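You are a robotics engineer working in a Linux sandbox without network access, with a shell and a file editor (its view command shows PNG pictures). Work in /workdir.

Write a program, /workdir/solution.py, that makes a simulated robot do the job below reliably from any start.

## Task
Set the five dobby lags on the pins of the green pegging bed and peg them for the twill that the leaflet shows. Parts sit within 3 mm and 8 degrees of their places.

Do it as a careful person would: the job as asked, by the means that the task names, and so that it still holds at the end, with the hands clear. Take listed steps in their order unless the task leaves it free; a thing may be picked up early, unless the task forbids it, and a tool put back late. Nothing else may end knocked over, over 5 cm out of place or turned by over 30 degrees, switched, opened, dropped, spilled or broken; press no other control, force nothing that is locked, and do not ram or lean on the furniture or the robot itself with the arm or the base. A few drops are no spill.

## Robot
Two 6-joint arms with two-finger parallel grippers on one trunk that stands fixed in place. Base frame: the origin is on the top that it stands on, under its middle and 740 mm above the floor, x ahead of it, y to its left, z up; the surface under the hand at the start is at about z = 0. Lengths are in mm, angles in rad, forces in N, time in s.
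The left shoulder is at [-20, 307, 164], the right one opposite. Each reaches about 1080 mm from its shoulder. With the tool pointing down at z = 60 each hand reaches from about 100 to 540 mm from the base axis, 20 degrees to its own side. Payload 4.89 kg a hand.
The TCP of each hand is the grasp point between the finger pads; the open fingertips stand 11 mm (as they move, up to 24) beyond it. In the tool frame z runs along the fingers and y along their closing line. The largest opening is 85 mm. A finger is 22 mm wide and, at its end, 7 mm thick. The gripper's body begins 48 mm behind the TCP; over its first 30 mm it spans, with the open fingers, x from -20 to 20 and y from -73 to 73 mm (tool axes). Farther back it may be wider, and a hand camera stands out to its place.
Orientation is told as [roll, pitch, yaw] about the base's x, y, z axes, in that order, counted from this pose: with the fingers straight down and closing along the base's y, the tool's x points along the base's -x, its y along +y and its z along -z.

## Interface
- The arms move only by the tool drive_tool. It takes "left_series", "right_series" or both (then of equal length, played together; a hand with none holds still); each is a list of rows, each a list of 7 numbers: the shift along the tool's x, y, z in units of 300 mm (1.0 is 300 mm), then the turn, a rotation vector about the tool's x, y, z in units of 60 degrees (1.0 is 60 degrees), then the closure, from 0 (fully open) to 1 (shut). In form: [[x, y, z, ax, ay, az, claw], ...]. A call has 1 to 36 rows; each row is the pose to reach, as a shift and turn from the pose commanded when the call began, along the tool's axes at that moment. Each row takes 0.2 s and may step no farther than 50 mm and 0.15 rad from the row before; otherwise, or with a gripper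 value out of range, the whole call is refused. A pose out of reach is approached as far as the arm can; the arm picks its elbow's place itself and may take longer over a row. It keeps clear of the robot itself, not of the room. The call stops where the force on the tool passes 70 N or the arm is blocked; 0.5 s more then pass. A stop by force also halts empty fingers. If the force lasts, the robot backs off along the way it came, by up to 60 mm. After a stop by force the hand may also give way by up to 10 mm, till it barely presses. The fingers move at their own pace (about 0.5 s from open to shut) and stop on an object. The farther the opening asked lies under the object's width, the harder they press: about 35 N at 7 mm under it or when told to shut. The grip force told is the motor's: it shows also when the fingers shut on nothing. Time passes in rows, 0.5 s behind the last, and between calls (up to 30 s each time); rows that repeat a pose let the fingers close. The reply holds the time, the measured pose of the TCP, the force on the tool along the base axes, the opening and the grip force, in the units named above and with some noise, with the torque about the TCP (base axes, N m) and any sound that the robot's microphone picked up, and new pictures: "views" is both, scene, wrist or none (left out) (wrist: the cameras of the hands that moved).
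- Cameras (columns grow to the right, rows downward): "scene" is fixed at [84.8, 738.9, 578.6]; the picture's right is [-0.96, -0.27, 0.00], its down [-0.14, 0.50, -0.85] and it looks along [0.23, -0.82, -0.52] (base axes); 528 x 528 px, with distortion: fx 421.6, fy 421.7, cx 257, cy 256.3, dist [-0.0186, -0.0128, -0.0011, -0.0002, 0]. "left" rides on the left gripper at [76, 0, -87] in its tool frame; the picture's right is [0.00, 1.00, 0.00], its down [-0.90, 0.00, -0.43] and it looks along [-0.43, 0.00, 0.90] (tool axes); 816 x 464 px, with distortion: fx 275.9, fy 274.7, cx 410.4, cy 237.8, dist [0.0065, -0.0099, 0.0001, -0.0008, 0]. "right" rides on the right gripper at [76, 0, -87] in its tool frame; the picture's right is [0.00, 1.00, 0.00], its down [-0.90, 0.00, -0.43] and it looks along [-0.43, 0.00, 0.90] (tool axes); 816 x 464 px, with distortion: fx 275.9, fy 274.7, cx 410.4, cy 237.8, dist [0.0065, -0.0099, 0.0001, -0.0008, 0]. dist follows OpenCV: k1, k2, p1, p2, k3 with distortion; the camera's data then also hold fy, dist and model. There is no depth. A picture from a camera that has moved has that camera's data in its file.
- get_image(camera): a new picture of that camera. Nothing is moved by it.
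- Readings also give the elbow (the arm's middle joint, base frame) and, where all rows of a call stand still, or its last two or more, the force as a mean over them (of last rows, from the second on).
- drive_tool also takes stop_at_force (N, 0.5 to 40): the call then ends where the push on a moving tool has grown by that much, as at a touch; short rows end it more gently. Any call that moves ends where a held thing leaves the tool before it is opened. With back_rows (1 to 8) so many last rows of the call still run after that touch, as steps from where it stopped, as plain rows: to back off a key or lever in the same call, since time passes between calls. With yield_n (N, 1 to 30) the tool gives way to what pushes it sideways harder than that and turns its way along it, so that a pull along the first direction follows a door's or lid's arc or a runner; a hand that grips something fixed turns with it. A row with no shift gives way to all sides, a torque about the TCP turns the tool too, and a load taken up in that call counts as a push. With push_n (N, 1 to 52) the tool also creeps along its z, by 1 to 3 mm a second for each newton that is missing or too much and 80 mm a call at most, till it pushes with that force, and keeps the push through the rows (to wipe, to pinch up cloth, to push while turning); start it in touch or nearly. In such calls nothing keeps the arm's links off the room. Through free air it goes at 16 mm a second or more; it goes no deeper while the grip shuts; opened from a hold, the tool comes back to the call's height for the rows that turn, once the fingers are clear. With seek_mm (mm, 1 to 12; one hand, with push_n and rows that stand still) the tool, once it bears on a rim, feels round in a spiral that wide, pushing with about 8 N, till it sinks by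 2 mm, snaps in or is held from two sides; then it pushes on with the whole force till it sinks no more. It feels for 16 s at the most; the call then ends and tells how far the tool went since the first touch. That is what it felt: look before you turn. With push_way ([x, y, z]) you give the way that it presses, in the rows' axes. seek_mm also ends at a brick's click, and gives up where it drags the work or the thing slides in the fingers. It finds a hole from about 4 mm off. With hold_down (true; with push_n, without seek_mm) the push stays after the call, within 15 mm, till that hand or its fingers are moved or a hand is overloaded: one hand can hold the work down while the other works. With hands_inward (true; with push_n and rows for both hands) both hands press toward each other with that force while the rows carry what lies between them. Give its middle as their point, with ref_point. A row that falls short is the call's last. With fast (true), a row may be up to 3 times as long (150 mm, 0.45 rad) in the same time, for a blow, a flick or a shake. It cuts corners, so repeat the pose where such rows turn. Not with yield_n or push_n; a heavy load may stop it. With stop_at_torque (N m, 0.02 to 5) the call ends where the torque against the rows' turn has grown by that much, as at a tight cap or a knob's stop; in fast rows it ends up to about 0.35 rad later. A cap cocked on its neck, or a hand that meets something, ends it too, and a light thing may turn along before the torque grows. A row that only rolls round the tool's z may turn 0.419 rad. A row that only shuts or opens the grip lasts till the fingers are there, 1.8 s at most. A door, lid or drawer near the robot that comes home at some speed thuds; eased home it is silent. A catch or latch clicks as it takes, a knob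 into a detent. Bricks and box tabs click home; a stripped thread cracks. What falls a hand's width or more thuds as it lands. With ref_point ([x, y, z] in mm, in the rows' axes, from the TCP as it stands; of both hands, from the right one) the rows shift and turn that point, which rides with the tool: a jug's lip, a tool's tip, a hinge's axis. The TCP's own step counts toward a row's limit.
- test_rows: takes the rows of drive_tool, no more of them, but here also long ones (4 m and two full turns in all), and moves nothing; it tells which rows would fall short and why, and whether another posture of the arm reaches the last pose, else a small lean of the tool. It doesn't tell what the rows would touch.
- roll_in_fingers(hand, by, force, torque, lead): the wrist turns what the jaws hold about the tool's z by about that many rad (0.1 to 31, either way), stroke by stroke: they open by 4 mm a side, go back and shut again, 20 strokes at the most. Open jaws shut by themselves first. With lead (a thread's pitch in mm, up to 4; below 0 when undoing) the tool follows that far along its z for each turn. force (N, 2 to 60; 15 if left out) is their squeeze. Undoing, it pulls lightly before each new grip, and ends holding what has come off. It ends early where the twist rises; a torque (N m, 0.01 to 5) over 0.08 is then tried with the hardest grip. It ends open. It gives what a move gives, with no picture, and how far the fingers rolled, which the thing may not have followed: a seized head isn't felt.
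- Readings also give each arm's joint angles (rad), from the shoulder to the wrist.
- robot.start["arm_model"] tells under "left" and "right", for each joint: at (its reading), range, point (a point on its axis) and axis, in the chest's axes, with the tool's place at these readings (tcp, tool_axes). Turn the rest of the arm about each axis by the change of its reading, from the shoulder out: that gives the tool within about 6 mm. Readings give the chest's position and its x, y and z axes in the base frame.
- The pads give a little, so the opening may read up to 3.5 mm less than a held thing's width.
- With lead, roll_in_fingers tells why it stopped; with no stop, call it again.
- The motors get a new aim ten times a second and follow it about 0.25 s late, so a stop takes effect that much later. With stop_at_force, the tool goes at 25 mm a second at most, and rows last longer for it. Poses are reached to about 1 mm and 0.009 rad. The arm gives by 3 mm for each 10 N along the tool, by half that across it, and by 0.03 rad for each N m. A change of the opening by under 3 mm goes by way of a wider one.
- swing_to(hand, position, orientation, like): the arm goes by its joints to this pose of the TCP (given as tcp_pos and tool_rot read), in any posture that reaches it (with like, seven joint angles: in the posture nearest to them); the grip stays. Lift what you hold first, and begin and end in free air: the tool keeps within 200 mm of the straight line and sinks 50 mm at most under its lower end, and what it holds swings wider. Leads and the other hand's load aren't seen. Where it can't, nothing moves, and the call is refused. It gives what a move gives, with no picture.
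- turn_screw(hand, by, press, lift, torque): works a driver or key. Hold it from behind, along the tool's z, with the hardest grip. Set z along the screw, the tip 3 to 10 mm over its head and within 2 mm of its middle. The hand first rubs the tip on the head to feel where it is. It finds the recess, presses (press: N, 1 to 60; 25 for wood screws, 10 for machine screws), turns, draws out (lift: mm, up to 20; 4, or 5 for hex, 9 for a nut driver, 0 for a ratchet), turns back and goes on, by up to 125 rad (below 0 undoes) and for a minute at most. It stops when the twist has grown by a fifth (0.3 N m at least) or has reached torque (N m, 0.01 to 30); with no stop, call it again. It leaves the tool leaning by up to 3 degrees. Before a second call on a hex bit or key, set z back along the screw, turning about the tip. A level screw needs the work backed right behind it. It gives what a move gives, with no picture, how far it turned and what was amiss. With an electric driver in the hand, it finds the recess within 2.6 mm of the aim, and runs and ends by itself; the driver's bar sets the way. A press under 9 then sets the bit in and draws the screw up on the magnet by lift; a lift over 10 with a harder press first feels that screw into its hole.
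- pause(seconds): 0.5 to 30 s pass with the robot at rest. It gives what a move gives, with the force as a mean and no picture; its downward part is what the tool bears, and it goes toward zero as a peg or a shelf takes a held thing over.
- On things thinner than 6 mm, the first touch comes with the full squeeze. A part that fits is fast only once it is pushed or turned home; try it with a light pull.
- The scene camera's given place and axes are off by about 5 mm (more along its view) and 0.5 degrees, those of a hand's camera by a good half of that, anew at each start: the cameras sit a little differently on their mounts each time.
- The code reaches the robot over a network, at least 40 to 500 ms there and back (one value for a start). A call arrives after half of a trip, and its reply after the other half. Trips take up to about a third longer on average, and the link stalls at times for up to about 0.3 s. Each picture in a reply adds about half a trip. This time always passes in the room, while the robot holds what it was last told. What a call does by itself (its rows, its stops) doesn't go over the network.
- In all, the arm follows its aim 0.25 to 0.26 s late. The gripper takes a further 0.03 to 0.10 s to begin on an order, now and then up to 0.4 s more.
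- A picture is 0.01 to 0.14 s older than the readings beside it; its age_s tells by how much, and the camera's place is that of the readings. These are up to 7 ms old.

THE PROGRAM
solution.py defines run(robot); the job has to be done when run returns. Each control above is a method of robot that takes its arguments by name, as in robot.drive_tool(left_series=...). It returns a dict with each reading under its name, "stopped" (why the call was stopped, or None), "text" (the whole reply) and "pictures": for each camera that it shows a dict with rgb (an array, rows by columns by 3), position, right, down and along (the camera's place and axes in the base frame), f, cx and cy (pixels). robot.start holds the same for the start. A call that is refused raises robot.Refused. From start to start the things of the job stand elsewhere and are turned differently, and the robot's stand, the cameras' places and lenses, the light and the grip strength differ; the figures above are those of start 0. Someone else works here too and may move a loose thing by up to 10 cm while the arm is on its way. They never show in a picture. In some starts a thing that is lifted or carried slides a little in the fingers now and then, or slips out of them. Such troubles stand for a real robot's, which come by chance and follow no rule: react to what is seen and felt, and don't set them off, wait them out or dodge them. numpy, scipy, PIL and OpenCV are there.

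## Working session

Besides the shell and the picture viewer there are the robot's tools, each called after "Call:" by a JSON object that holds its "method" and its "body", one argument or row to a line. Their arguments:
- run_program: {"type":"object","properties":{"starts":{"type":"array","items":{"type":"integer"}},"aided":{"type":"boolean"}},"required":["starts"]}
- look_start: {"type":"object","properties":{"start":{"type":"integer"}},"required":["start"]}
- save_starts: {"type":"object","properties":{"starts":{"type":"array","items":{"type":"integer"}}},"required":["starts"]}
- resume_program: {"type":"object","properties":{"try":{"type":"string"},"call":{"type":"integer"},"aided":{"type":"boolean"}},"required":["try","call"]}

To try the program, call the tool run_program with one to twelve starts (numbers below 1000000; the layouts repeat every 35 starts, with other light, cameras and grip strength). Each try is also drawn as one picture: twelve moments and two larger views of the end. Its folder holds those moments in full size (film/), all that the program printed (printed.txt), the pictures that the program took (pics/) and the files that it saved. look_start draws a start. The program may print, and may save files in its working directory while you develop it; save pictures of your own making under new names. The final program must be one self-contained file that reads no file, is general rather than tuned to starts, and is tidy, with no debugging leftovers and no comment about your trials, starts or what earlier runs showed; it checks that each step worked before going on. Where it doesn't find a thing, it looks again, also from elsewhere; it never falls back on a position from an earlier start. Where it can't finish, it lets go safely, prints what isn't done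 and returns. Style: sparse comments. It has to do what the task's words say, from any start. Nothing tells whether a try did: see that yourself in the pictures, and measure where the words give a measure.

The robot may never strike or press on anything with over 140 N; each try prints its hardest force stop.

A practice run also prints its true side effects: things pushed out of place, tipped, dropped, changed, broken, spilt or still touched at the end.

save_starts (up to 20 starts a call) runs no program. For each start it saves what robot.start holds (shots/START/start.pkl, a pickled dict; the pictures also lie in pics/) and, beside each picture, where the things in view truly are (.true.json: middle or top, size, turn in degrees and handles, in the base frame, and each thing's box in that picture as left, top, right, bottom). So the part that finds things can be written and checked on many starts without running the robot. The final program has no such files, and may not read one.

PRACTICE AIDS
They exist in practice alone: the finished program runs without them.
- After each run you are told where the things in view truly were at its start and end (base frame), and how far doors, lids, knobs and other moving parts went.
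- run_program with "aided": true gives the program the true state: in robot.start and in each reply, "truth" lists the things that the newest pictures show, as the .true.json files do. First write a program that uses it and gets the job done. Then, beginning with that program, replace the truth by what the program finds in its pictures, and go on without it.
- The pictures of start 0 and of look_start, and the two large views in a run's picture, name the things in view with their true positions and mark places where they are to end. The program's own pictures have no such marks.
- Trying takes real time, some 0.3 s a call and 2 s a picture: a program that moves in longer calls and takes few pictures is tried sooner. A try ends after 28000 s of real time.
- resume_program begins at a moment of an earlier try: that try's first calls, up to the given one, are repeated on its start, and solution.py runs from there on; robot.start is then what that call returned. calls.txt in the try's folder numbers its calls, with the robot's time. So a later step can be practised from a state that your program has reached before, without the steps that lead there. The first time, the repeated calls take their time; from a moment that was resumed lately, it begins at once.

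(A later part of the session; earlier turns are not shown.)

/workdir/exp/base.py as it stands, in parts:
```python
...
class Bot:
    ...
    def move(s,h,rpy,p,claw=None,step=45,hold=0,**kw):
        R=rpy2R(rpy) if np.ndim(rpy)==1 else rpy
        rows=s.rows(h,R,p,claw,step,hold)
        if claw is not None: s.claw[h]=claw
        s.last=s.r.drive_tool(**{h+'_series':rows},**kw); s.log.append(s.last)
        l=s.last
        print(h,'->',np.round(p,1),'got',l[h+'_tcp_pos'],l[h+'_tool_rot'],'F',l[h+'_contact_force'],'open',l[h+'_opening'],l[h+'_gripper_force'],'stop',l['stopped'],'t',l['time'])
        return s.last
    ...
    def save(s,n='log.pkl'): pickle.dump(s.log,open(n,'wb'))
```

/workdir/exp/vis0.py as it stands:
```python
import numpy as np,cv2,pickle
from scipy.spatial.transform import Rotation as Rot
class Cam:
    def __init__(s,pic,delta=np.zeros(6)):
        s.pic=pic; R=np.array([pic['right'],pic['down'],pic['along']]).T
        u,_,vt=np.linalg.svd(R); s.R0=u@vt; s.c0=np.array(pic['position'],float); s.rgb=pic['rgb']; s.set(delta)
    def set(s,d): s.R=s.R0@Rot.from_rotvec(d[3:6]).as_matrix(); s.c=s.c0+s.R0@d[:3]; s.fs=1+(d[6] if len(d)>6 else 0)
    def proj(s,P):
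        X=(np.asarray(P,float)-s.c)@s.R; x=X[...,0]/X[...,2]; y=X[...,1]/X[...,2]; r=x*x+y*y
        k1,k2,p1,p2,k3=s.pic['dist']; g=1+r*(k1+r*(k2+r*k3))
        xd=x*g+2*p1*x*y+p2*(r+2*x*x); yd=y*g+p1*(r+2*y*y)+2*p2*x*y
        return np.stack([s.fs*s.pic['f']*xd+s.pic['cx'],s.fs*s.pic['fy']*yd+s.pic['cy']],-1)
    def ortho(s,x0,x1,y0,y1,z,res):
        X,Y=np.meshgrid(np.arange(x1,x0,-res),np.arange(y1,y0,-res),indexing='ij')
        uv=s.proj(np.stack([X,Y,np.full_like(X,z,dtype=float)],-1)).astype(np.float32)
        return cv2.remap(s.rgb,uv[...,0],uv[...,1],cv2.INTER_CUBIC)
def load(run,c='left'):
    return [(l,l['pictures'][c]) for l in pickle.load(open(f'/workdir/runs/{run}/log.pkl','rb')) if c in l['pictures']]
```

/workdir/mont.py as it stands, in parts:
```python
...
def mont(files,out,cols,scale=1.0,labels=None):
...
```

View /workdir/tmp/m.png

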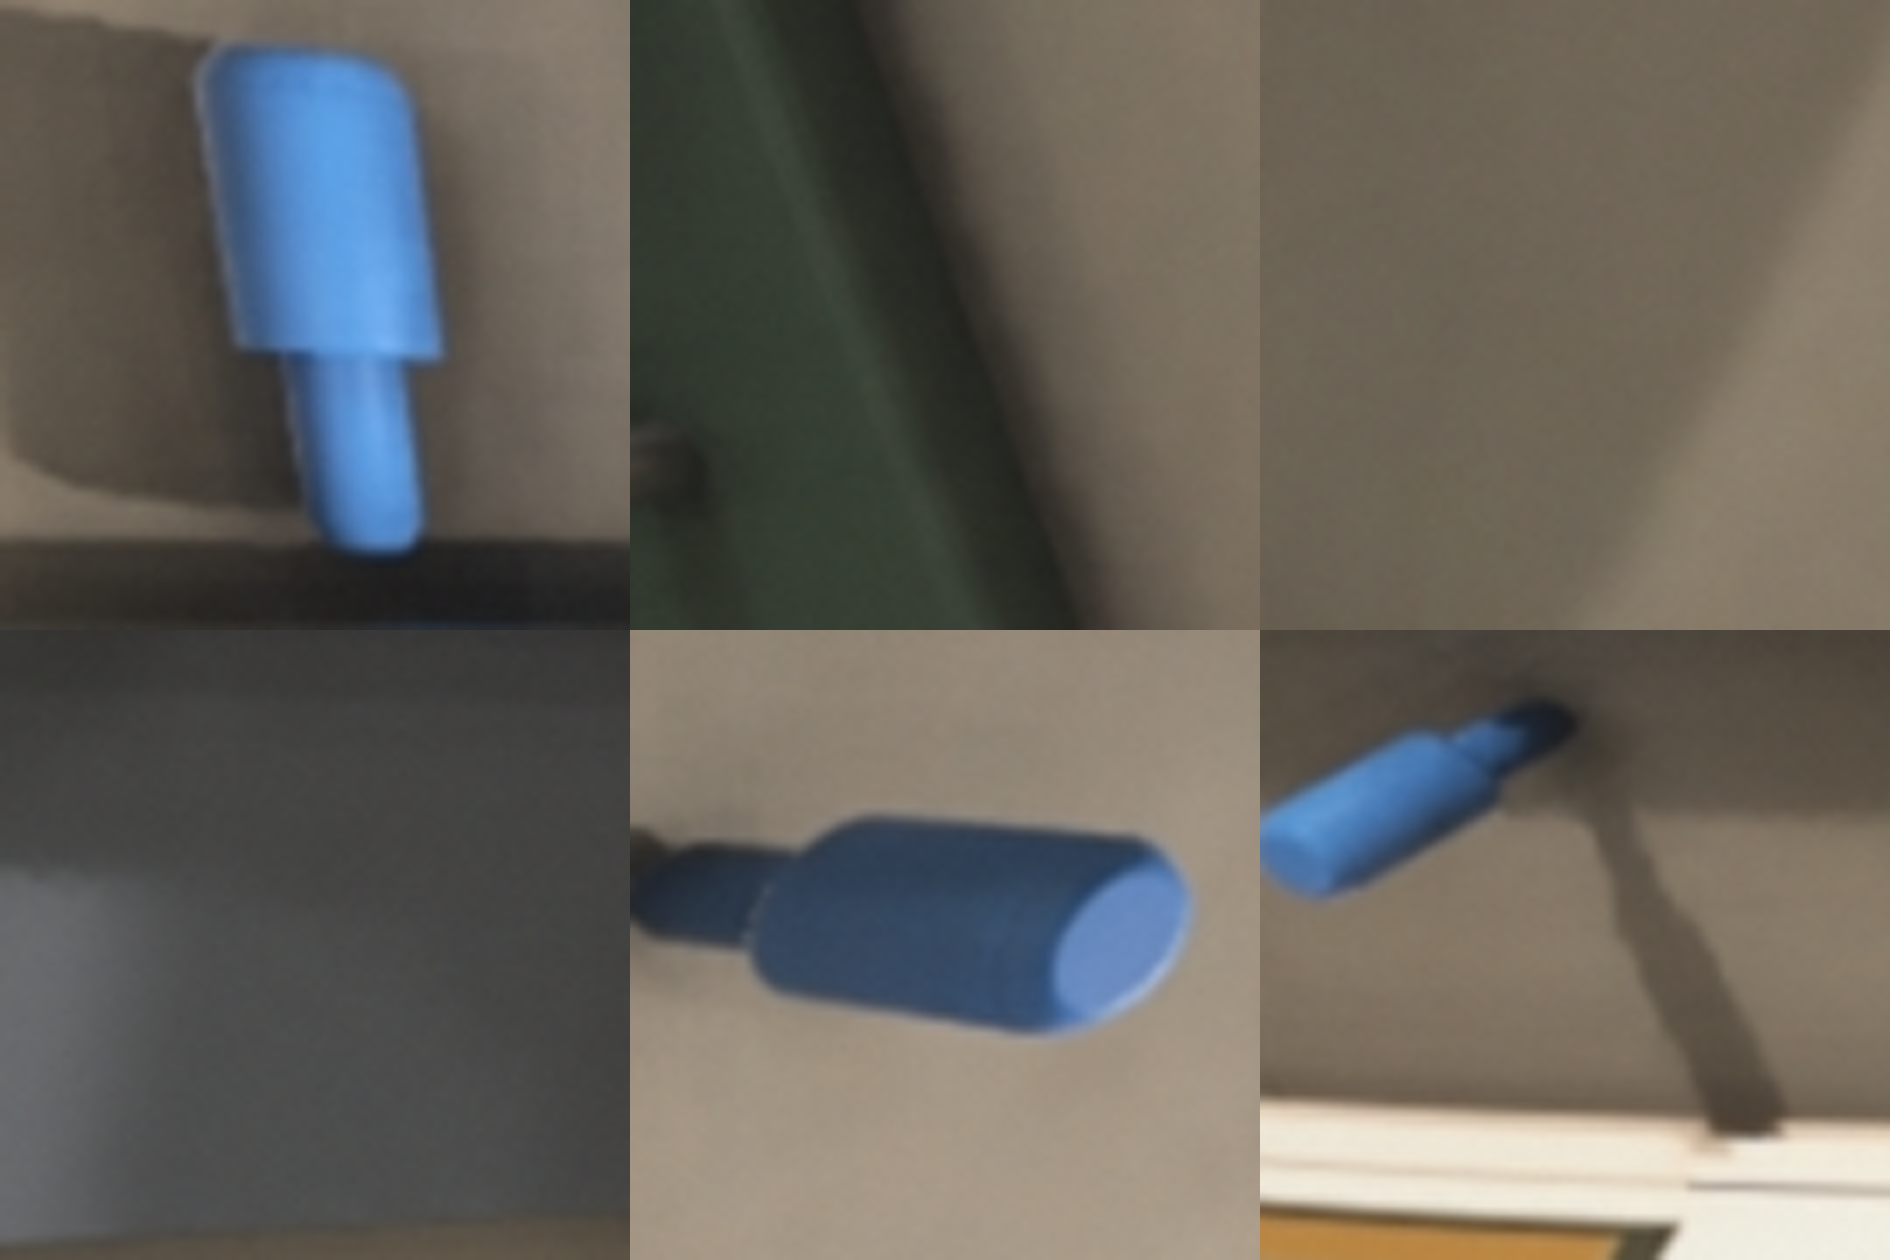

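View /workdir/tmp/m2.png

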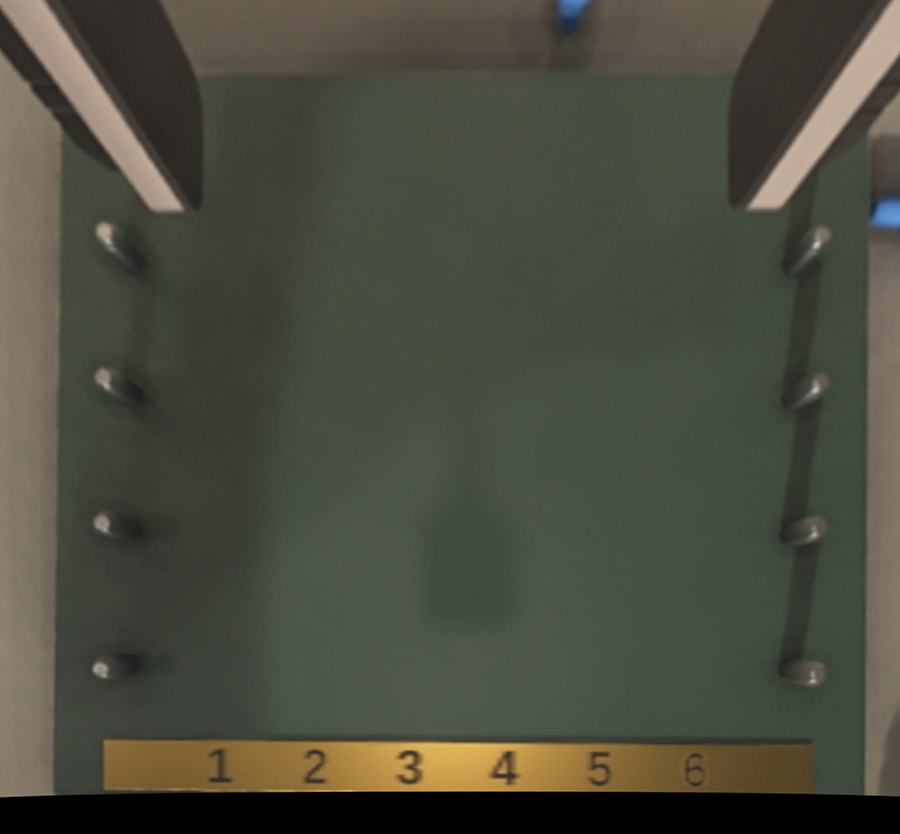

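```bash
cd /workdir; cat >> exp/vis0.py <<'E'
from scipy.optimize import least_squares
def chroma(rgb,kind):
    r,g,b=rgb[...,0],rgb[...,1],rgb[...,2]; s=r+g+b+15
    if kind=='wood': return np.clip(((r-b)/s-.10)/.12,0,1)
    if kind=='brass': return np.clip(((r-b)/s-.06)/.14,0,1)
    if kind=='blue': return np.clip(((b-r)/s-.08)/.14,0,1)
    if kind=='red': return np.clip(((r-g)/s-.10)/.2,0,1)
    if kind=='green': return np.clip(((g-r)/s+.0)/.05,0,1)
def outline(cam,parts,step):
    hulls=[];out=[]
    for V in parts:
        X=(V-cam.c)@cam.R; xy=(X[:,:2]/X[:,2:]*cam.pic['f']).astype(np.float32)
        hulls.append((xy,cv2.convexHull(xy,returnPoints=False).ravel()))
    off=0
    for k,(xy,i) in enumerate(hulls):
        j=np.roll(i,-1); L=np.linalg.norm(xy[j]-xy[i],axis=1); cum=np.r_[0,np.cumsum(L)]
        s=np.arange(step/2,cum[-1],step); e=np.searchsorted(cum,s)-1; t=(s-cum[e])/L[e]
        p=xy[i[e]]*(1-t[:,None])+xy[j[e]]*t[:,None]; ok=(np.linalg.norm(p,axis=1)<1.6*cam.pic['f'])
        for m,(xy2,i2) in enumerate(hulls):
            if m!=k: ok&=np.array([cv2.pointPolygonTest(xy2[i2],(float(a),float(b)),True)<-1.5 for a,b in p])
        out.append(np.c_[i[e]+off,j[e]+off,t][ok]); off+=len(xy)
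    o=np.vstack(out); return o[:,0].astype(int),o[:,1].astype(int),o[:,2:]
def edges(cam,parts,kind,reach,step):
    i,j,t=outline(cam,parts,step); V=np.vstack(parts)
    if not len(i): return None
    P=V[i]*(1-t)+V[j]*t; uv=cam.proj(P); d=V[j]-V[i]; d/=np.linalg.norm(d,axis=1)[:,None]
    tg=cam.proj(P+.05*d)-uv; tg/=np.linalg.norm(tg,axis=1)[:,None]; n=np.c_[tg[:,1],-tg[:,0]]
    s=np.arange(-reach-4,reach+4.01,.5); Q=(uv[:,None]+s[None,:,None]*n[:,None]).astype(np.float32)
    H,W=cam.rgb.shape[:2]; ok=((Q>0)&(Q<[W-1,H-1])).all((1,2))
    prof=cv2.remap(cam.rgb.astype(np.float32),Q[...,0],Q[...,1],cv2.INTER_LINEAR)
    p=chroma(prof,kind); ker=np.r_[np.ones(6),0,-np.ones(6)]/6
    sc=np.stack([p[:,k-6:k+7]@ker for k in range(8,len(s)-8)],1); k=(sc-.1*np.abs(s[8:-8])/reach).argmax(1); best=sc[np.arange(len(k)),k]; k=k+8
    w=prof[np.arange(len(k))[:,None],k[:,None]+np.arange(-5,6)]
    a=w[:,:2].mean(1);b=w[:,-2:].mean(1)
    ax={'wood':[1,0,-1],'brass':[1,0,-1],'blue':[-1,0,1],'red':[1,-1,0],'green':[-1,1.1,0]}[kind]
    f=((w-b[:,None])@ax)/(((a-b)@ax)[:,None]+1e-6); pos=s[k]+.5*(np.clip(f,-.1,1.1).sum(1)-5.5)
    ok&=(best>.5)&((a-b)@ax>4)
    return i[ok],j[ok],t[ok],n[ok],(uv+pos[:,None]*n)[ok]
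def ring(r,z,n=32): a=np.arange(n)*2*np.pi/n; return np.c_[r*np.cos(a),r*np.sin(a),np.full(n,z)]
def box(x0,x1,y0,y1,z0,z1): return np.array([[x,y,z] for x in(x0,x1) for y in(y0,y1) for z in(z0,z1)],float)
def place(parts,p,rv): R=Rot.from_euler('xyz',rv).as_matrix(); return [V@R.T+p for V in parts]
def bundle(cams,objs,P,free,reaches=(8,4,2,2),step=4):
    for reach in reaches:
        def setc(P):
            for c in cams: c.set(np.array([P['d%d'%k] for k in range(7)]))
        setc(P); obs=[]
        for oi,(fn,kind,vs) in enumerate(objs):
            for v in vs:
                e=edges(cams[v],fn(P),kind,reach,step)
                if e is not None and len(e[0])>5: obs.append((oi,v,e))
        def res(x,split=False):
            Q=dict(P); Q.update(zip(free,x)); setc(Q); Vs=[np.vstack(fn(Q)) for fn,_,_ in objs]
            r=[((cams[v].proj(Vs[oi][i]*(1-t)+Vs[oi][j]*t)-m)*n).sum(1) for oi,v,(i,j,t,n,m) in obs]
            return r if split else np.concatenate(r)
        s=least_squares(res,[P[k] for k in free],loss='cauchy',f_scale=reach/6,x_scale='jac'); P.update(zip(free,s.x))
    r=res(s.x,True)
    for oi in range(len(objs)): print(objs[oi][1],[(v,len(q),round(float(np.median(q)),2),round(float(np.median(abs(q))),2)) for (o,v,_),q in zip(obs,r) if o==oi])
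    return P,obs
E
cat > tmp/t.py <<'E'
import sys; sys.path[:0]=['/workdir','/workdir/exp']
from vis0 import *; from mont import mont
L=load('005_start0'); cams=[Cam(p) for l,p in L]
P={'d%d'%k:0. for k in range(7)}
P.update(bx=340,by=-125,bw=-np.pi/2,sl=106,s0=-107,s1=-92,sz=12.5,sx=0,bl=122,bh=110,bz=12,ll=108,lw=12,lh=16,lb=.5,
 ax=313,ay=194,az=9,aw=np.radians(-86),cx=390,cy=177,cz=9,cw=np.radians(88),
 px=477,py=-160,qx=163,qy=-256,rx=167,ry=-181,hr=6.5,h0=13,h1=29.5,h2=31,tr=5.,sr=3.7,t1=2.5,t0=2.5,mx=416,my=-268,mw=-1.57,mz=6.5,mt=np.pi/2)
def strip(P): return place([box(P['sx']-P['sl'],P['sx']+P['sl'],P['s0'],P['s1'],P['sz'],P['sz']+.01)],[P['bx'],P['by'],0],[0,0,P['bw']])
def bed(P): return place([box(-P['bl'],P['bl'],-P['bh'],P['bh'],0,P['bz'])],[P['bx'],P['by'],0],[0,0,P['bw']])
def lag(k):
    def f(P):
        l,w,h,b=P['ll'],P['lw'],P['lh'],P['lb']
        return place([np.vstack([box(-l,l,-w+b,w-b,b,h-b),box(-l+b,l-b,-w,w,b,h-b),box(-l+b,l-b,-w+b,w-b,0,h)])],[P[k+'x'],P[k+'y'],P[k+'z']],[0,0,P[k+'w']])
    return f
def pegp(P): return [np.vstack([ring(P['hr'],P['h0']),ring(P['hr'],P['h1']),ring(P['tr'],P['h2'])]),np.vstack([ring(P['sr'],P['h0']),ring(P['sr'],P['t1']),ring(P['t0'],0)])]
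def peg(k): return lambda P: place(pegp(P),[P[k+'x'],P[k+'y'],0],[0,0,0])
def lying(P): return place([V-[0,0,15.5] for V in pegp(P)],[P['mx'],P['my'],P['mz']],[0,P['mt'],P['mw']])
A=range(len(cams))
objs=[(strip,'brass',range(10)),(lag('a'),'wood',range(13,19)),(lag('c'),'wood',range(13,19))]
free=['d%d'%k for k in range(6)]+'bx by bw sl s0 s1 sz ax ay aw cx cy cw'.split()
P,_=bundle(cams,objs,P,free,(12,8,4,2,2))
pr=lambda ks: print({k:round(float(P[k]),4 if k[0]=='d' or k[-1]=='w' else 2) for k in ks})
pr(free)
objs+=[(bed,'green',range(13)),(peg('p'),'blue',[1,2,3,6,8,9,11,12]),(peg('q'),'blue',[3,4,6,8,9]),(peg('r'),'blue',[3,4,6,8,9]),(lying,'blue',[1,2,6,10,11,12])]
f2='px py qx qy rx ry mx my mw'.split()
P,_=bundle(cams,objs[4:],P,f2,(12,8,4,2)); pr(f2)
free+='bl bh bz az cz ll lw lh lb hr h0 h1 h2 tr sr t1 t0 mz mt'.split()+f2
P,obs=bundle(cams,objs,P,free,(4,2,2)); pr(free)
pickle.dump(P,open('tmp/P.pkl','wb'))
P,obs=bundle(cams,objs,P,free+['d6'],(2,2)); pr(free+['d6'])
E
time python3 tmp/t.py
```

```text
brass [(0, 75, 0.05, 0.1), (1, 115, 0.03, 0.08), (2, 142, -0.14, 0.16), (3, 131, -0.04, 0.21), (4, 134, 0.08, 0.13), (5, 135, 0.03, 0.18), (6, 94, -0.01, 0.2), (7, 248, 0.03, 0.09), (8, 143, -0.03, 0.15), (9, 132, 0.08, 0.17)]
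wood [(13, 206, -0.01, 0.38), (14, 168, 0.29, 0.3), (15, 137, 0.29, 0.55), (16, 130, 0.56, 0.62), (17, 202, -0.15, 0.17), (18, 167, 0.32, 0.38)]
wood [(13, 170, 0.12, 0.2), (14, 166, 0.02, 0.17), (15, 190, -0.17, 0.18), (16, 219, -0.15, 0.19), (17, 167, 0.14, 0.25), (18, 167, 0.01, 0.17)]
{'d0': 0.9359, 'd1': 1.0721, 'd2': -2.0196, 'd3': -0.0018, 'd4': 0.006, 'd5': 0.0027, 'bx': 8126.24, 'by': -185.17, 'bw': -1.5784, 'sl': 105.14, 's0': -7893.18, 's1': -7877.94, 'sz': 16.66, 'ax': 312.34, 'ay': 193.67, 'aw': -1.5072, 'cx': 389.77, 'cy': 176.56, 'cw': 1.5411}
blue [(1, 19, 0.55, 0.55), (2, 20, 0.62, 0.62), (3, 25, 0.54, 0.54), (6, 29, 0.89, 0.89), (8, 18, 0.52, 0.52), (9, 21, 0.3, 0.3), (11, 23, 0.26, 0.26), (12, 29, 0.69, 0.69)]
blue [(4, 22, 0.65, 0.65), (6, 39, 0.54, 0.57), (8, 24, 0.31, 0.4), (9, 16, 0.35, 0.43)]
blue [(3, 21, 0.57, 0.57), (4, 16, 0.65, 0.65), (6, 26, 0.67, 0.67), (8, 25, 0.71, 0.71), (9, 17, 0.5, 0.5)]
blue [(1, 26, 0.38, 0.41), (2, 37, 0.37, 0.37), (6, 47, 0.72, 0.72), (10, 35, -0.03, 0.41), (11, 40, 0.6, 0.6), (12, 46, 0.87, 0.87)]
{'px': 476.31, 'py': -160.18, 'qx': 162.4, 'qy': -256.05, 'rx': 166.52, 'ry': -180.91, 'mx': 411.31, 'my': -269.6, 'mw': -1.6313}
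brass [(0, 75, 0.01, 0.09), (1, 115, -0.0, 0.11), (2, 142, -0.12, 0.14), (3, 131, -0.02, 0.23), (4, 135, 0.08, 0.13), (5, 135, 0.03, 0.18), (6, 94, -0.02, 0.18), (7, 248, 0.04, 0.1), (8, 143, -0.03, 0.15), (9, 132, 0.1, 0.18)]
wood [(13, 207, 0.06, 0.31), (14, 167, 0.25, 0.28), (15, 136, 0.07, 0.21), (16, 130, 0.01, 0.26), (17, 203, -0.0, 0.1), (18, 168, 0.24, 0.29)]
wood [(13, 169, -0.17, 0.25), (14, 165, -0.01, 0.16), (15, 189, -0.1, 0.14), (16, 218, -0.06, 0.12), (17, 166, -0.12, 0.2), (18, 166, -0.03, 0.12)]
green []
blue []
blue []
blue []
blue [(2, 12, -0.01, 0.06), (6, 22, 0.04, 0.12), (10, 18, -0.09, 0.74)]
{'d0': 0.8657, 'd1': -8.424, 'd2': 18.082, 'd3': -0.0017, 'd4': 0.0064, 'd5': 0.002, 'bx': 9678.5, 'by': -190.04, 'bw': -1.5777, 'sl': 105.11, 's0': -9445.43, 's1': -9430.18, 'sz': -5.46, 'ax': 312.36, 'ay': 193.7, 'aw': -1.5064, 'cx': 389.67, 'cy': 176.61, 'cw': 1.5419, 'bl': 395.69, 'bh': 163.05, 'bz': 49.69, 'az': -11.72, 'cz': -11.85, 'll': 108.18, 'lw': 12.1029, 'lh': 15.12, 'lb': 1.33, 'hr': 6.15, 'h0': -27.65, 'h1': 20.01, 'h2': 22.29, 'tr': 4.54, 'sr': 1.74, 't1': -7.63, 't0': -18.62, 'mz': -15.89, 'mt': 1.53, 'px': 476.39, 'py': -160.22, 'qx': 162.42, 'qy': -256.42, 'rx': 166.45, 'ry': -181.36, 'mx': 410.8, 'my': -278.53, 'mw': -1.6633}
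brass [(0, 75, -0.03, 0.11), (1, 115, 0.02, 0.1), (2, 142, -0.12, 0.14), (3, 131, -0.01, 0.23), (4, 134, 0.09, 0.13), (5, 135, 0.03, 0.19), (6, 95, -0.05, 0.2), (7, 248, 0.04, 0.1), (8, 143, -0.03, 0.16), (9, 132, 0.11, 0.19)]
wood [(13, 207, 0.07, 0.31), (14, 167, 0.25, 0.27), (15, 136, 0.01, 0.17), (16, 131, -0.03, 0.24), (17, 202, -0.01, 0.11), (18, 168, 0.21, 0.27)]
wood [(13, 169, -0.15, 0.25), (14, 165, -0.02, 0.14), (15, 189, -0.09, 0.15), (16, 218, -0.06, 0.12), (17, 166, -0.13, 0.19), (18, 166, -0.03, 0.11)]
green []
blue []
blue []
blue []
blue [(2, 10, 0.02, 0.07), (6, 22, 0.07, 0.22), (10, 15, -0.3, 0.67)]
{'d0': 0.9344, 'd1': -8.1417, 'd2': 17.4385, 'd3': -0.0017, 'd4': 0.0061, 'd5': 0.0021, 'bx': 9682.57, 'by': -192.49, 'bw': -1.5779, 'sl': 105.07, 's0': -9449.47, 's1': -9434.23, 'sz': -4.78, 'ax': 312.39, 'ay': 193.7, 'aw': -1.5067, 'cx': 389.65, 'cy': 176.59, 'cw': 1.5417, 'bl': 395.3, 'bh': 163.17, 'bz': 49.66, 'az': -10.95, 'cz': -11.06, 'll': 108.13, 'lw': 12.0973, 'lh': 15.04, 'lb': 1.31, 'hr': 6.08, 'h0': -34.13, 'h1': 12.88, 'h2': 14.72, 'tr': 5.08, 'sr': 1.8, 't1': -7.42, 't0': -16.63, 'mz': -15.37, 'mt': 1.63, 'px': 480.53, 'py': -158.21, 'qx': 163.49, 'qy': -256.95, 'rx': 166.09, 'ry': -181.01, 'mx': 410.32, 'my': -285.57, 'mw': -1.6144, 'd6': 0.0005}
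real	0m27.539s
user	0m41.215s
sys	0m0.319s
```

```bash
cd /workdir; python3 - <<'E'
s=open('tmp/t.py').read()
s=s.replace("'bx by bw sl s0 s1 sz ax","'bx by bw sl s1 sz ax").replace("free+='bl bh bz az cz ll lw lh lb hr","free+='s0 sx bl bh bz ll lw lb hr").replace("sz=12.5","sz=16").replace("bz=12","bz=15").replace("lb=.5","lb=1.").replace("mx=416,my=-268","mx=411,my=-269.6")
s=s[:s.index("P,obs=bundle(cams,objs,P,free+['d6']")]
s+='''
for c in cams: c.set(np.array([P['d%d'%k] for k in range(7)]))
ims=[cams[v].ortho(220.,460.,-245.,-5.,z,0.25)[...,::-1] for v,z in((1,P['bz']),(3,31))]
mont([i.copy() for i in ims],'tmp/m.png',2)
'''
open('tmp/t.py','w').write(s)
E
python3 tmp/t.py | tail -9
```

```text
brass [(0, 75, -0.21, 0.23), (1, 116, -0.04, 0.12), (2, 142, -0.14, 0.17), (3, 131, -0.03, 0.22), (4, 134, 0.08, 0.15), (5, 135, 0.07, 0.15), (6, 95, 0.0, 0.25), (7, 248, 0.09, 0.14), (8, 143, -0.0, 0.16), (9, 132, 0.04, 0.16)]
wood [(13, 206, 0.1, 0.41), (14, 167, 0.24, 0.27), (15, 136, -0.02, 0.16), (16, 130, -0.02, 0.23), (17, 203, -0.03, 0.13), (18, 168, 0.17, 0.22)]
wood [(13, 169, -0.17, 0.26), (14, 165, 0.02, 0.17), (15, 189, -0.07, 0.13), (16, 217, -0.04, 0.13), (17, 166, -0.1, 0.2), (18, 166, -0.05, 0.15)]
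green [(0, 116, -0.13, 0.22), (1, 93, 0.64, 0.64), (2, 97, -0.01, 0.15), (3, 56, 0.24, 0.24), (4, 124, -0.05, 0.16), (5, 117, -0.13, 0.27), (6, 119, 1.15, 1.17), (7, 206, -0.03, 0.2), (8, 171, -0.21, 0.23), (9, 83, 0.18, 0.21), (10, 112, 0.32, 0.33), (11, 159, -0.03, 0.17), (12, 148, -0.15, 0.24)]
blue [(1, 19, 0.15, 0.19), (2, 20, -0.06, 0.12), (3, 21, 0.11, 0.27), (6, 26, 0.3, 0.31), (8, 18, 0.05, 0.33), (9, 21, 0.01, 0.17), (11, 19, -0.28, 0.39), (12, 23, -0.41, 0.44)]
blue [(4, 21, 0.05, 0.22), (6, 38, 0.17, 0.23), (8, 23, -0.14, 0.14), (9, 15, -0.24, 0.39)]
blue [(3, 22, 0.35, 0.35), (4, 16, 0.27, 0.27), (6, 26, -0.04, 0.13), (8, 23, -0.12, 0.17), (9, 16, -0.09, 0.31)]
blue [(1, 26, 0.04, 0.37), (2, 36, -0.07, 0.12), (6, 46, -0.02, 0.3), (10, 35, -0.14, 0.72), (11, 39, -0.06, 0.2), (12, 46, 0.06, 0.32)]
{'d0': 1.0915, 'd1': 0.3591, 'd2': -0.8554, 'd3': -0.0032, 'd4': 0.0054, 'd5': 0.0024, 'bx': 338.88, 'by': -125.95, 'bw': -1.5784, 'sl': 104.95, 's1': -90.21, 'sz': 15.68, 'ax': 312.44, 'ay': 193.7, 'aw': -1.5071, 'cx': 389.66, 'cy': 176.63, 'cw': 1.5412, 's0': -105.44, 'sx': -0.24, 'bl': 120.33, 'bh': 108.67, 'bz': 14.48, 'll': 108.03, 'lw': 12.0737, 'lb': 1.75, 'hr': 6.08, 'h0': 12.49, 'h1': 28.22, 'h2': 30.09, 'tr': 4.74, 'sr': 3.94, 't1': -18897.19, 't0': 3.13, 'mz': 5.41, 'mt': 1.58, 'px': 476.42, 'py': -160.27, 'qx': 162.46, 'qy': -256.27, 'rx': 166.56, 'ry': -181.25, 'mx': 411.14, 'my': -270.48, 'mw': -1.6382}
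```

```bash
cd /workdir; cat > tmp/t2.py <<'E'
import sys; sys.path[:0]=['/workdir','/workdir/exp']
from vis0 import *; from mont import mont
L=load('005_start0'); P=pickle.load(open('tmp/P.pkl','rb')); cams=[Cam(p,np.array([P['d%d'%k] for k in range(7)])) for l,p in L]
def crop(c,Pw,parts,w=22,s=7):
    u,v=np.round(c.proj(Pw)).astype(int)
    M=np.array([[1/s,0,u-w],[0,1/s,v-w]]); im=cv2.warpAffine(c.rgb[...,::-1].copy(),M,(2*w*s,2*w*s),flags=cv2.INTER_CUBIC|cv2.WARP_INVERSE_MAP)
    im=np.clip(im*1.8,0,255).astype(np.uint8)
    for V in parts:
        q=(c.proj(V)-[u-w,v-w])*s; h=cv2.convexHull(q.astype(np.float32))
        cv2.polylines(im,[np.round(h*8).astype(np.int32)],True,(0,255,255),1,cv2.LINE_AA,3)
    return im
ims=[]
for v,pins in ((6,[(98,k) for k in range(5)]+[(98,0)]),(7,[(98,0),(98,1),(98,2),(-98,0),(-98,1),(-98,2)]),(12,[(98,3),(98,4),(-98,3),(-98,4)]),(9,[(-98,0),(-98,4)])):
    for x,k in pins:
        V=np.vstack([ring(3,15),ring(3,27.5),ring(1.5,30.3)])+[x,-70+40*k,0]
        W=place([V],[P['bx'],P['by'],0],[0,0,P['bw']]); ims.append(crop(cams[v],W[0].mean(0),W))
mont(ims,'tmp/m.png',6)
E
python3 tmp/t2.py
```

```text
(no output)
```

View /workdir/tmp/m.png

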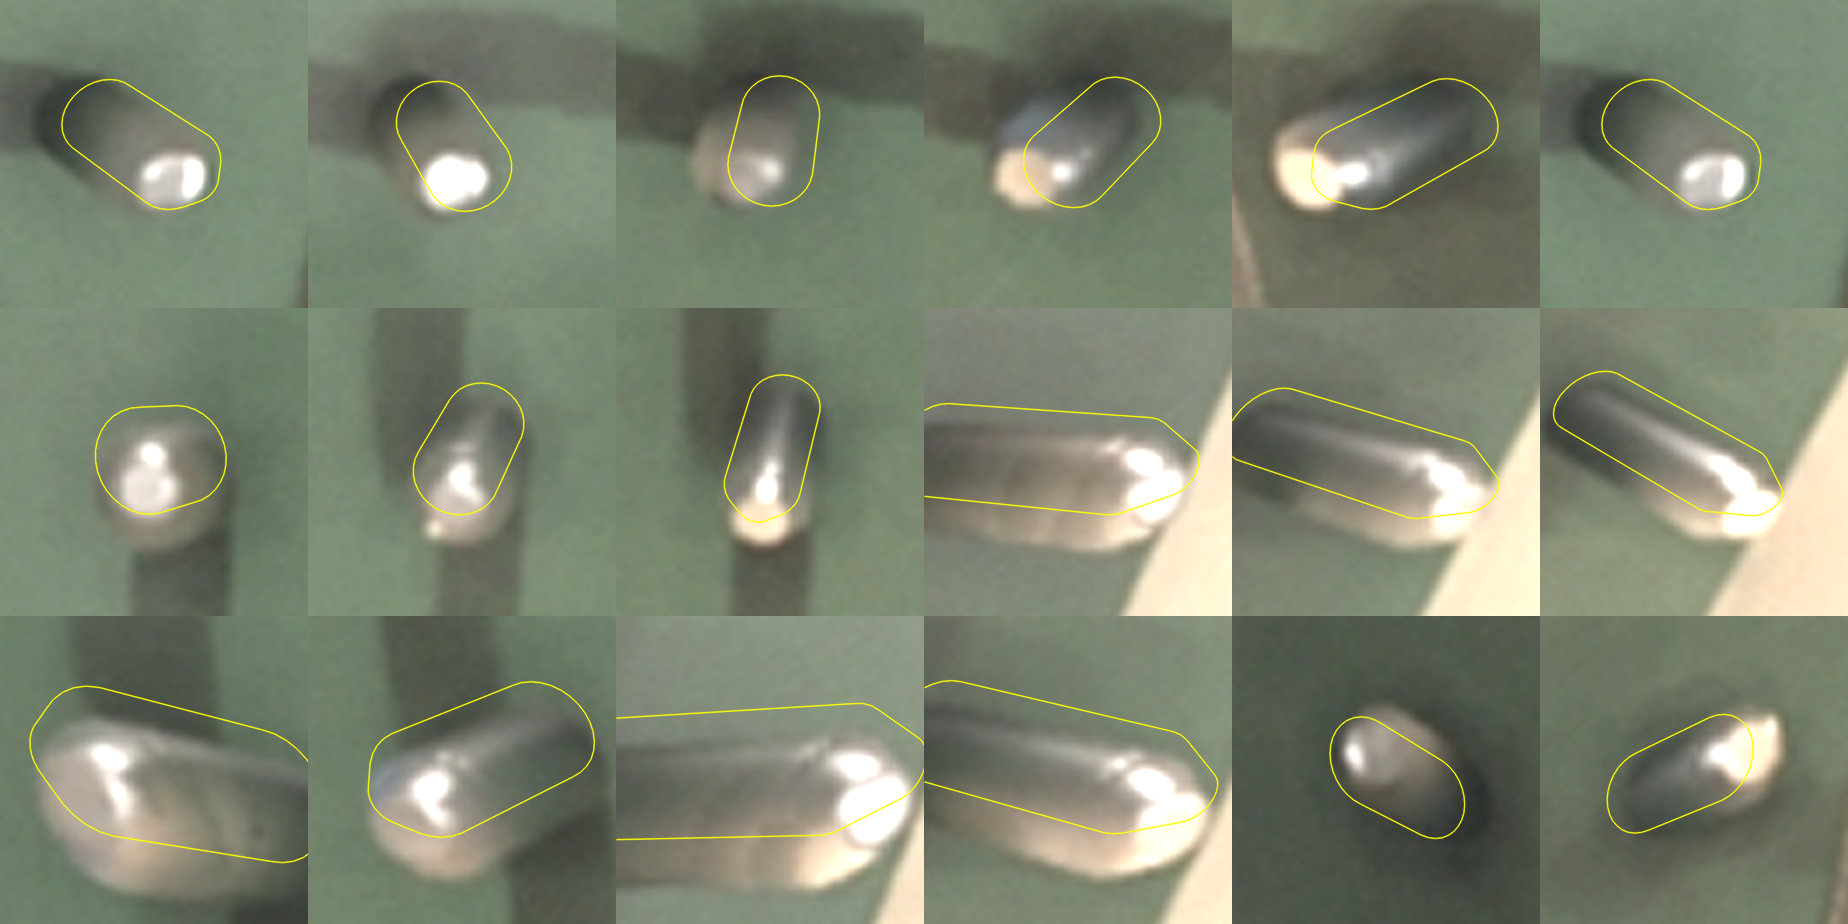

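```bash
cd /workdir; cat > tmp/t3.py <<'E'
import sys; sys.path[:0]=['/workdir','/workdir/exp']
from vis0 import *
L=load('005_start0'); P=pickle.load(open('tmp/P.pkl','rb')); cams=[Cam(p,np.array([P['d%d'%k] for k in range(7)])) for l,p in L]
T=[(6,98,0,173,181),(6,98,1,148,181),(6,98,2,136,177),(6,98,3,101,178),(6,98,4,76,177),(7,98,0,148,176),(7,98,2,144,213),(7,-98,0,229,187),(7,-98,1,229,202),(7,-98,2,212,207),(12,98,3,76,171),(12,-98,3,259,194),(12,-98,4,247,204),(9,-98,0,141,135),(9,-98,4,210,132)]
obs=[]
for v,x,k,a,b in T:
    V=np.vstack([ring(3,15),ring(3,27.5),ring(1.5,30.3)])+[x,-70+40*k,0]
    W=place([V],[P['bx'],P['by'],0],[0,0,P['bw']]); u=np.round(cams[v].proj(W[0].mean(0)))
    obs.append(u-22+np.array([a,b])/7)
def res(q): return np.concatenate([cams[v].proj(place([np.array([[q[0]*np.sign(x)+q[4],q[1]+q[2]*k,q[3]]])],[P['bx'],P['by'],0],[0,0,P['bw']+q[5]])[0][0])-o for (v,x,k,_,_),o in zip(T,obs)])
s=least_squares(res,[98,-70,40,31,0,0]); print(s.x.round(4),s.fun.round(1))
E
python3 tmp/t3.py
```

```text
[ 9.80462e+01 -6.85536e+01  4.00442e+01  2.99374e+01 -7.95000e-02
 -1.10000e-03] [ 0.2  0.1 -0.   0.2 -0.7 -0.1  1.2 -0.1  0.9  0.1 -1.1  0.3 -0.2 -0.4
  1.2  0.1  0.1  0.3 -0.4 -0.1  0.5  0.8  0.4 -0.6 -0.5  0.6  0.2  0.1
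  0.3  0.6]
```

```bash
cd /workdir; cat > exp/e3.py <<'E'
def run(robot):
    b=Bot(robot); H='left'
    b.move('right',[0,0,0],[480,-600,330])
    V=dict(views='wrist',hold=1)
    def bed(x,y): w=-1.579; return np.array([338.88+x*np.cos(w)-y*np.sin(w),-125.95+x*np.sin(w)+y*np.cos(w)])
    b.move(H,[0,0,0],[470,50,200],claw=1)
    b.move(H,[0,0,0],[470,50,35]); b.move(H,[0,0,0],[470,50,15],step=2,stop_at_force=4); print(b.last['text'][-300:])
    b.move(H,[0,0,0],[470,50,80]); b.move(H,[0,0,0],[400,-100,80])
    b.move(H,[0,0,0],[400,-100,50]); b.move(H,[0,0,0],[400,-100,30],step=2,stop_at_force=4)
    b.move(H,[0,0,0],[400,-100,120],claw=.5)
    # tilted views
    for rpy,p in (([0,.5,0],[300,-125,110]),([0,-.5,0],[390,-125,130]),([.5,0,0],[350,-170,130]),([-.5,0,0],[350,-80,130])): b.move(H,rpy,p,**V)
    w=1.5412
    b.move(H,[0,0,w],[389.66,176.63,120],**V)
    b.move(H,[0,0,w],[389.66,176.63,60]); b.move(H,[0,0,w],[389.66,176.63,36],**V)
    b.move(H,[0,0,w],[389.66,176.63,36],claw=1,**V)
    b.move(H,[0,0,w],[389.66,176.63,100],**V)
    w=1.5626; c=bed(-.1,-68.5+80)
    b.move(H,[0,0,w],[*c,100]); 
    for d in ([0,0],[1.5,0],[0,1.5],[2.5,0],[0,2.5],[0,0]):
        print('offset',d)
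        b.move(H,[0,0,w],[*(c+d),64]); b.move(H,[0,0,w],[*(c+d),64],**V)
        b.move(H,[0,0,w],[*(c+d),38],step=3,stop_at_force=15,views='wrist')
        if d!=[0,0] or b.last['time']<0: pass
        z=b.last['left_tcp_pos']
        last=z
        b.move(H,[0,0,w],[z[0],z[1],64])
    b.move(H,[0,0,w],[*c,38],step=3,stop_at_force=15)
    b.move(H,[0,0,w],b.last['left_tcp_pos'],claw=.62,hold=1)
    b.move(H,[0,0,w],[*c,110],**V)
    # peg
    b.move(H,[0,0,0],[476.42,-160.27,110]); b.move(H,[0,0,0],[476.42,-160.27,60]); b.move(H,[0,0,0],[476.42,-160.27,40],**V)
    b.move(H,[0,0,0],b.last['left_tcp_pos'],claw=1,**V)
    b.move(H,[0,0,0],[476.42,-160.27,110],**V)
    c=bed(14,11.5)
    b.move(H,[0,0,0],[*c,110])
    for d in ([0,0],[1,0],[0,1],[2,0],[0,2],[0,0]):
        print('offset',d)
        b.move(H,[0,0,0],[*(c+d),76]); b.move(H,[0,0,0],[*(c+d),76],**V)
        b.move(H,[0,0,0],[*(c+d),52],step=3,stop_at_force=15)
        z=b.last['left_tcp_pos']
        b.move(H,[0,0,0],[z[0],z[1],76])
    b.move(H,[0,0,0],[*c,52],step=3,stop_at_force=15)
    b.move(H,[0,0,0],b.last['left_tcp_pos'],claw=.7,hold=1)
    b.move(H,[0,0,0],[*c,110],**V)
    b.save()
E
cat exp/base.py exp/e3.py > solution.py
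```

```text
(no output)
```

Call:
{"method": "run_program", "body": {
  "starts": [0]
}}

```text
start 0: the program ran to its end; ended at 115 s after 79 calls; force stops 0; side effects: none; picture: runs/006_start0/film.png
truly, at the start (base frame, mm): pegging bed middle [340.0, -125.0, 16.0], turned -90.0 degrees; wooden lag middle [156.0, -38.0, 8.0], turned 88.0 degrees; wooden lag middle [313.0, 194.0, 17.0], turned -86.0 degrees; wooden lag middle [390.0, 177.0, 17.0], turned 88.0 degrees; wooden lag middle [185.0, 188.0, 14.0], turned 154.0 degrees; wooden lag middle [548.0, 273.0, 14.0], turned -169.0 degrees; blue dobby peg middle [163.0, -256.0, 16.0], turned -2.0 degrees; blue dobby peg middle [436.0, -523.0, 6.0], turned -179.0 degrees; blue dobby peg middle [208.0, -437.0, 16.0], turned 78.0 degrees; blue dobby peg middle [506.0, -351.0, 16.0], turned -53.0 degrees; red dobby peg middle [212.0, -370.0, 16.0], turned -112.0 degrees; blue dobby peg middle [167.0, -181.0, 16.0], turned -78.0 degrees; blue dobby peg middle [385.0, -307.0, 25.0], turned 82.0 degrees; blue dobby peg middle [462.0, -547.0, 16.0], turned 16.0 degrees; blue dobby peg middle [398.0, -512.0, 16.0], turned -32.0 degrees; red dobby peg middle [503.0, -458.0, 16.0], turned 157.0 degrees
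truly, at the end (base frame, mm): pegging bed middle [340.0, -125.0, 16.0], turned -90.0 degrees; wooden lag middle [156.0, -38.0, 8.0], turned 88.0 degrees; wooden lag middle [313.0, 194.0, 17.0], turned -86.0 degrees; wooden lag middle [350.0, -125.0, 24.0], turned 90.0 degrees; wooden lag middle [185.0, 188.0, 14.0], turned 154.0 degrees; wooden lag middle [548.0, 273.0, 14.0], turned -169.0 degrees; blue dobby peg middle [163.0, -256.0, 16.0], turned -2.0 degrees; blue dobby peg middle [436.0, -523.0, 6.0], turned -179.0 degrees; blue dobby peg middle [208.0, -437.0, 16.0], turned 78.0 degrees; blue dobby peg middle [506.0, -351.0, 16.0], turned -53.0 degrees; red dobby peg middle [212.0, -370.0, 16.0], turned -112.0 degrees; blue dobby peg middle [167.0, -181.0, 16.0], turned -78.0 degrees; blue dobby peg middle [385.0, -307.0, 25.0], turned 82.0 degrees; blue dobby peg middle [462.0, -547.0, 16.0], turned 16.0 degrees; blue dobby peg middle [398.0, -512.0, 16.0], turned -32.0 degrees; red dobby peg middle [503.0, -458.0, 16.0], turned 157.0 degrees
.3] open 12.9 35.0 stop stopped in row 8 (left hand): the force on the tool changed by as much as was asked; the commanded pose now lies on the row's line, as far along as the tool got t 94.3
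left -> [ 350.8 -139.4   76. ] got [350.5, -139.3, 75.9] [0.0, -0.004, -0.002] F [-0.1, 1.1, -0.5] open 12.9 34.7 stop None t 95.1
offset [2, 0]
left -> [ 352.3 -140.    76. ] got [352.5, -139.6, 75.6] [-0.002, 0.005, 0.007] F [-0.3, -0.2, -0.8] open 12.9 34.3 stop None t 95.9
left -> [ 352.3 -140.    76. ] got [352.5, -139.9, 76.7] [0.0, -0.004, -0.002] F [-0.2, -0.2, -0.2] open 12.9 35.0 stop None t 96.9
left -> [ 352.3 -140.    52. ] got [351.0, -140.1, 58.0] [0.004, 0.003, -0.002] F [-0.7, -0.4, 0.4] open 12.9 35.0 stop stopped in row 9 (left hand): the force on the tool changed by as much as was asked; the commanded pose now lies on the row's line, as far along as the tool got t 99.7
left -> [ 351.  -140.1   76. ] got [351.7, -140.3, 75.8] [0.004, 0.002, -0.002] F [0.2, -0.7, 0.1] open 12.9 34.4 stop None t 100.5
offset [0, 2]
left -> [ 350.3 -138.    76. ] got [350.0, -138.1, 75.8] [-0.005, 0.0, 0.007] F [0.2, -0.2, 0.0] open 12.9 34.9 stop None t 101.3
left -> [ 350.3 -138.    76. ] got [351.2, -137.9, 75.8] [-0.005, 0.0, -0.002] F [0.9, -0.3, -0.2] open 12.9 35.0 stop None t 102.3
left -> [ 350.3 -138.    52. ] got [350.6, -138.9, 57.8] [0.0, 0.0, -0.002] F [-1.3, -0.4, 12.8] open 12.9 35.0 stop None t 104.6
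left -> [ 350.6 -138.9   76. ] got [350.2, -138.8, 70.2] [0.004, 0.002, -0.001] F [0.6, 0.7, -0.2] open 12.9 34.8 stop None t 105.4
offset [0, 0]
left -> [ 350.3 -140.    76. ] got [350.2, -139.5, 75.9] [0.004, 0.002, -0.001] F [0.8, -1.0, -0.6] open 12.9 35.0 stop None t 106.2
left -> [ 350.3 -140.    76. ] got [350.2, -139.5, 75.9] [-0.004, -0.009, 0.007] F [0.1, -0.2, 0.3] open 12.9 34.9 stop None t 107.2
left -> [ 350.3 -140.    52. ] got [350.5, -140.3, 58.1] [-0.003, 0.0, -0.002] F [-1.9, 2.8, 12.9] open 12.9 34.3 stop None t 109.5
left -> [ 350.5 -140.3   76. ] got [350.9, -141.4, 70.1] [0.005, 0.002, -0.002] F [0.1, -0.4, -0.1] open 12.9 35.1 stop None t 110.3
left -> [ 350.3 -140.    52. ] got [349.7, -139.8, 57.9] [0.0, -0.002, -0.002] F [-1.9, 0.6, 14.2] open 12.9 35.2 stop None t 112.3
left -> [ 349.7 -139.8   57.9] got [349.6, -139.6, 55.7] [0.0, -0.002, -0.002] F [0.0, -1.0, 7.1] open 25.6 0.2 stop None t 113.8
left -> [ 350.3 -140.   110. ] got [350.7, -138.3, 106.2] [-0.004, 0.007, -0.002] F [0.2, -0.4, 0.3] open 25.6 0.1 stop None t 115.0
```

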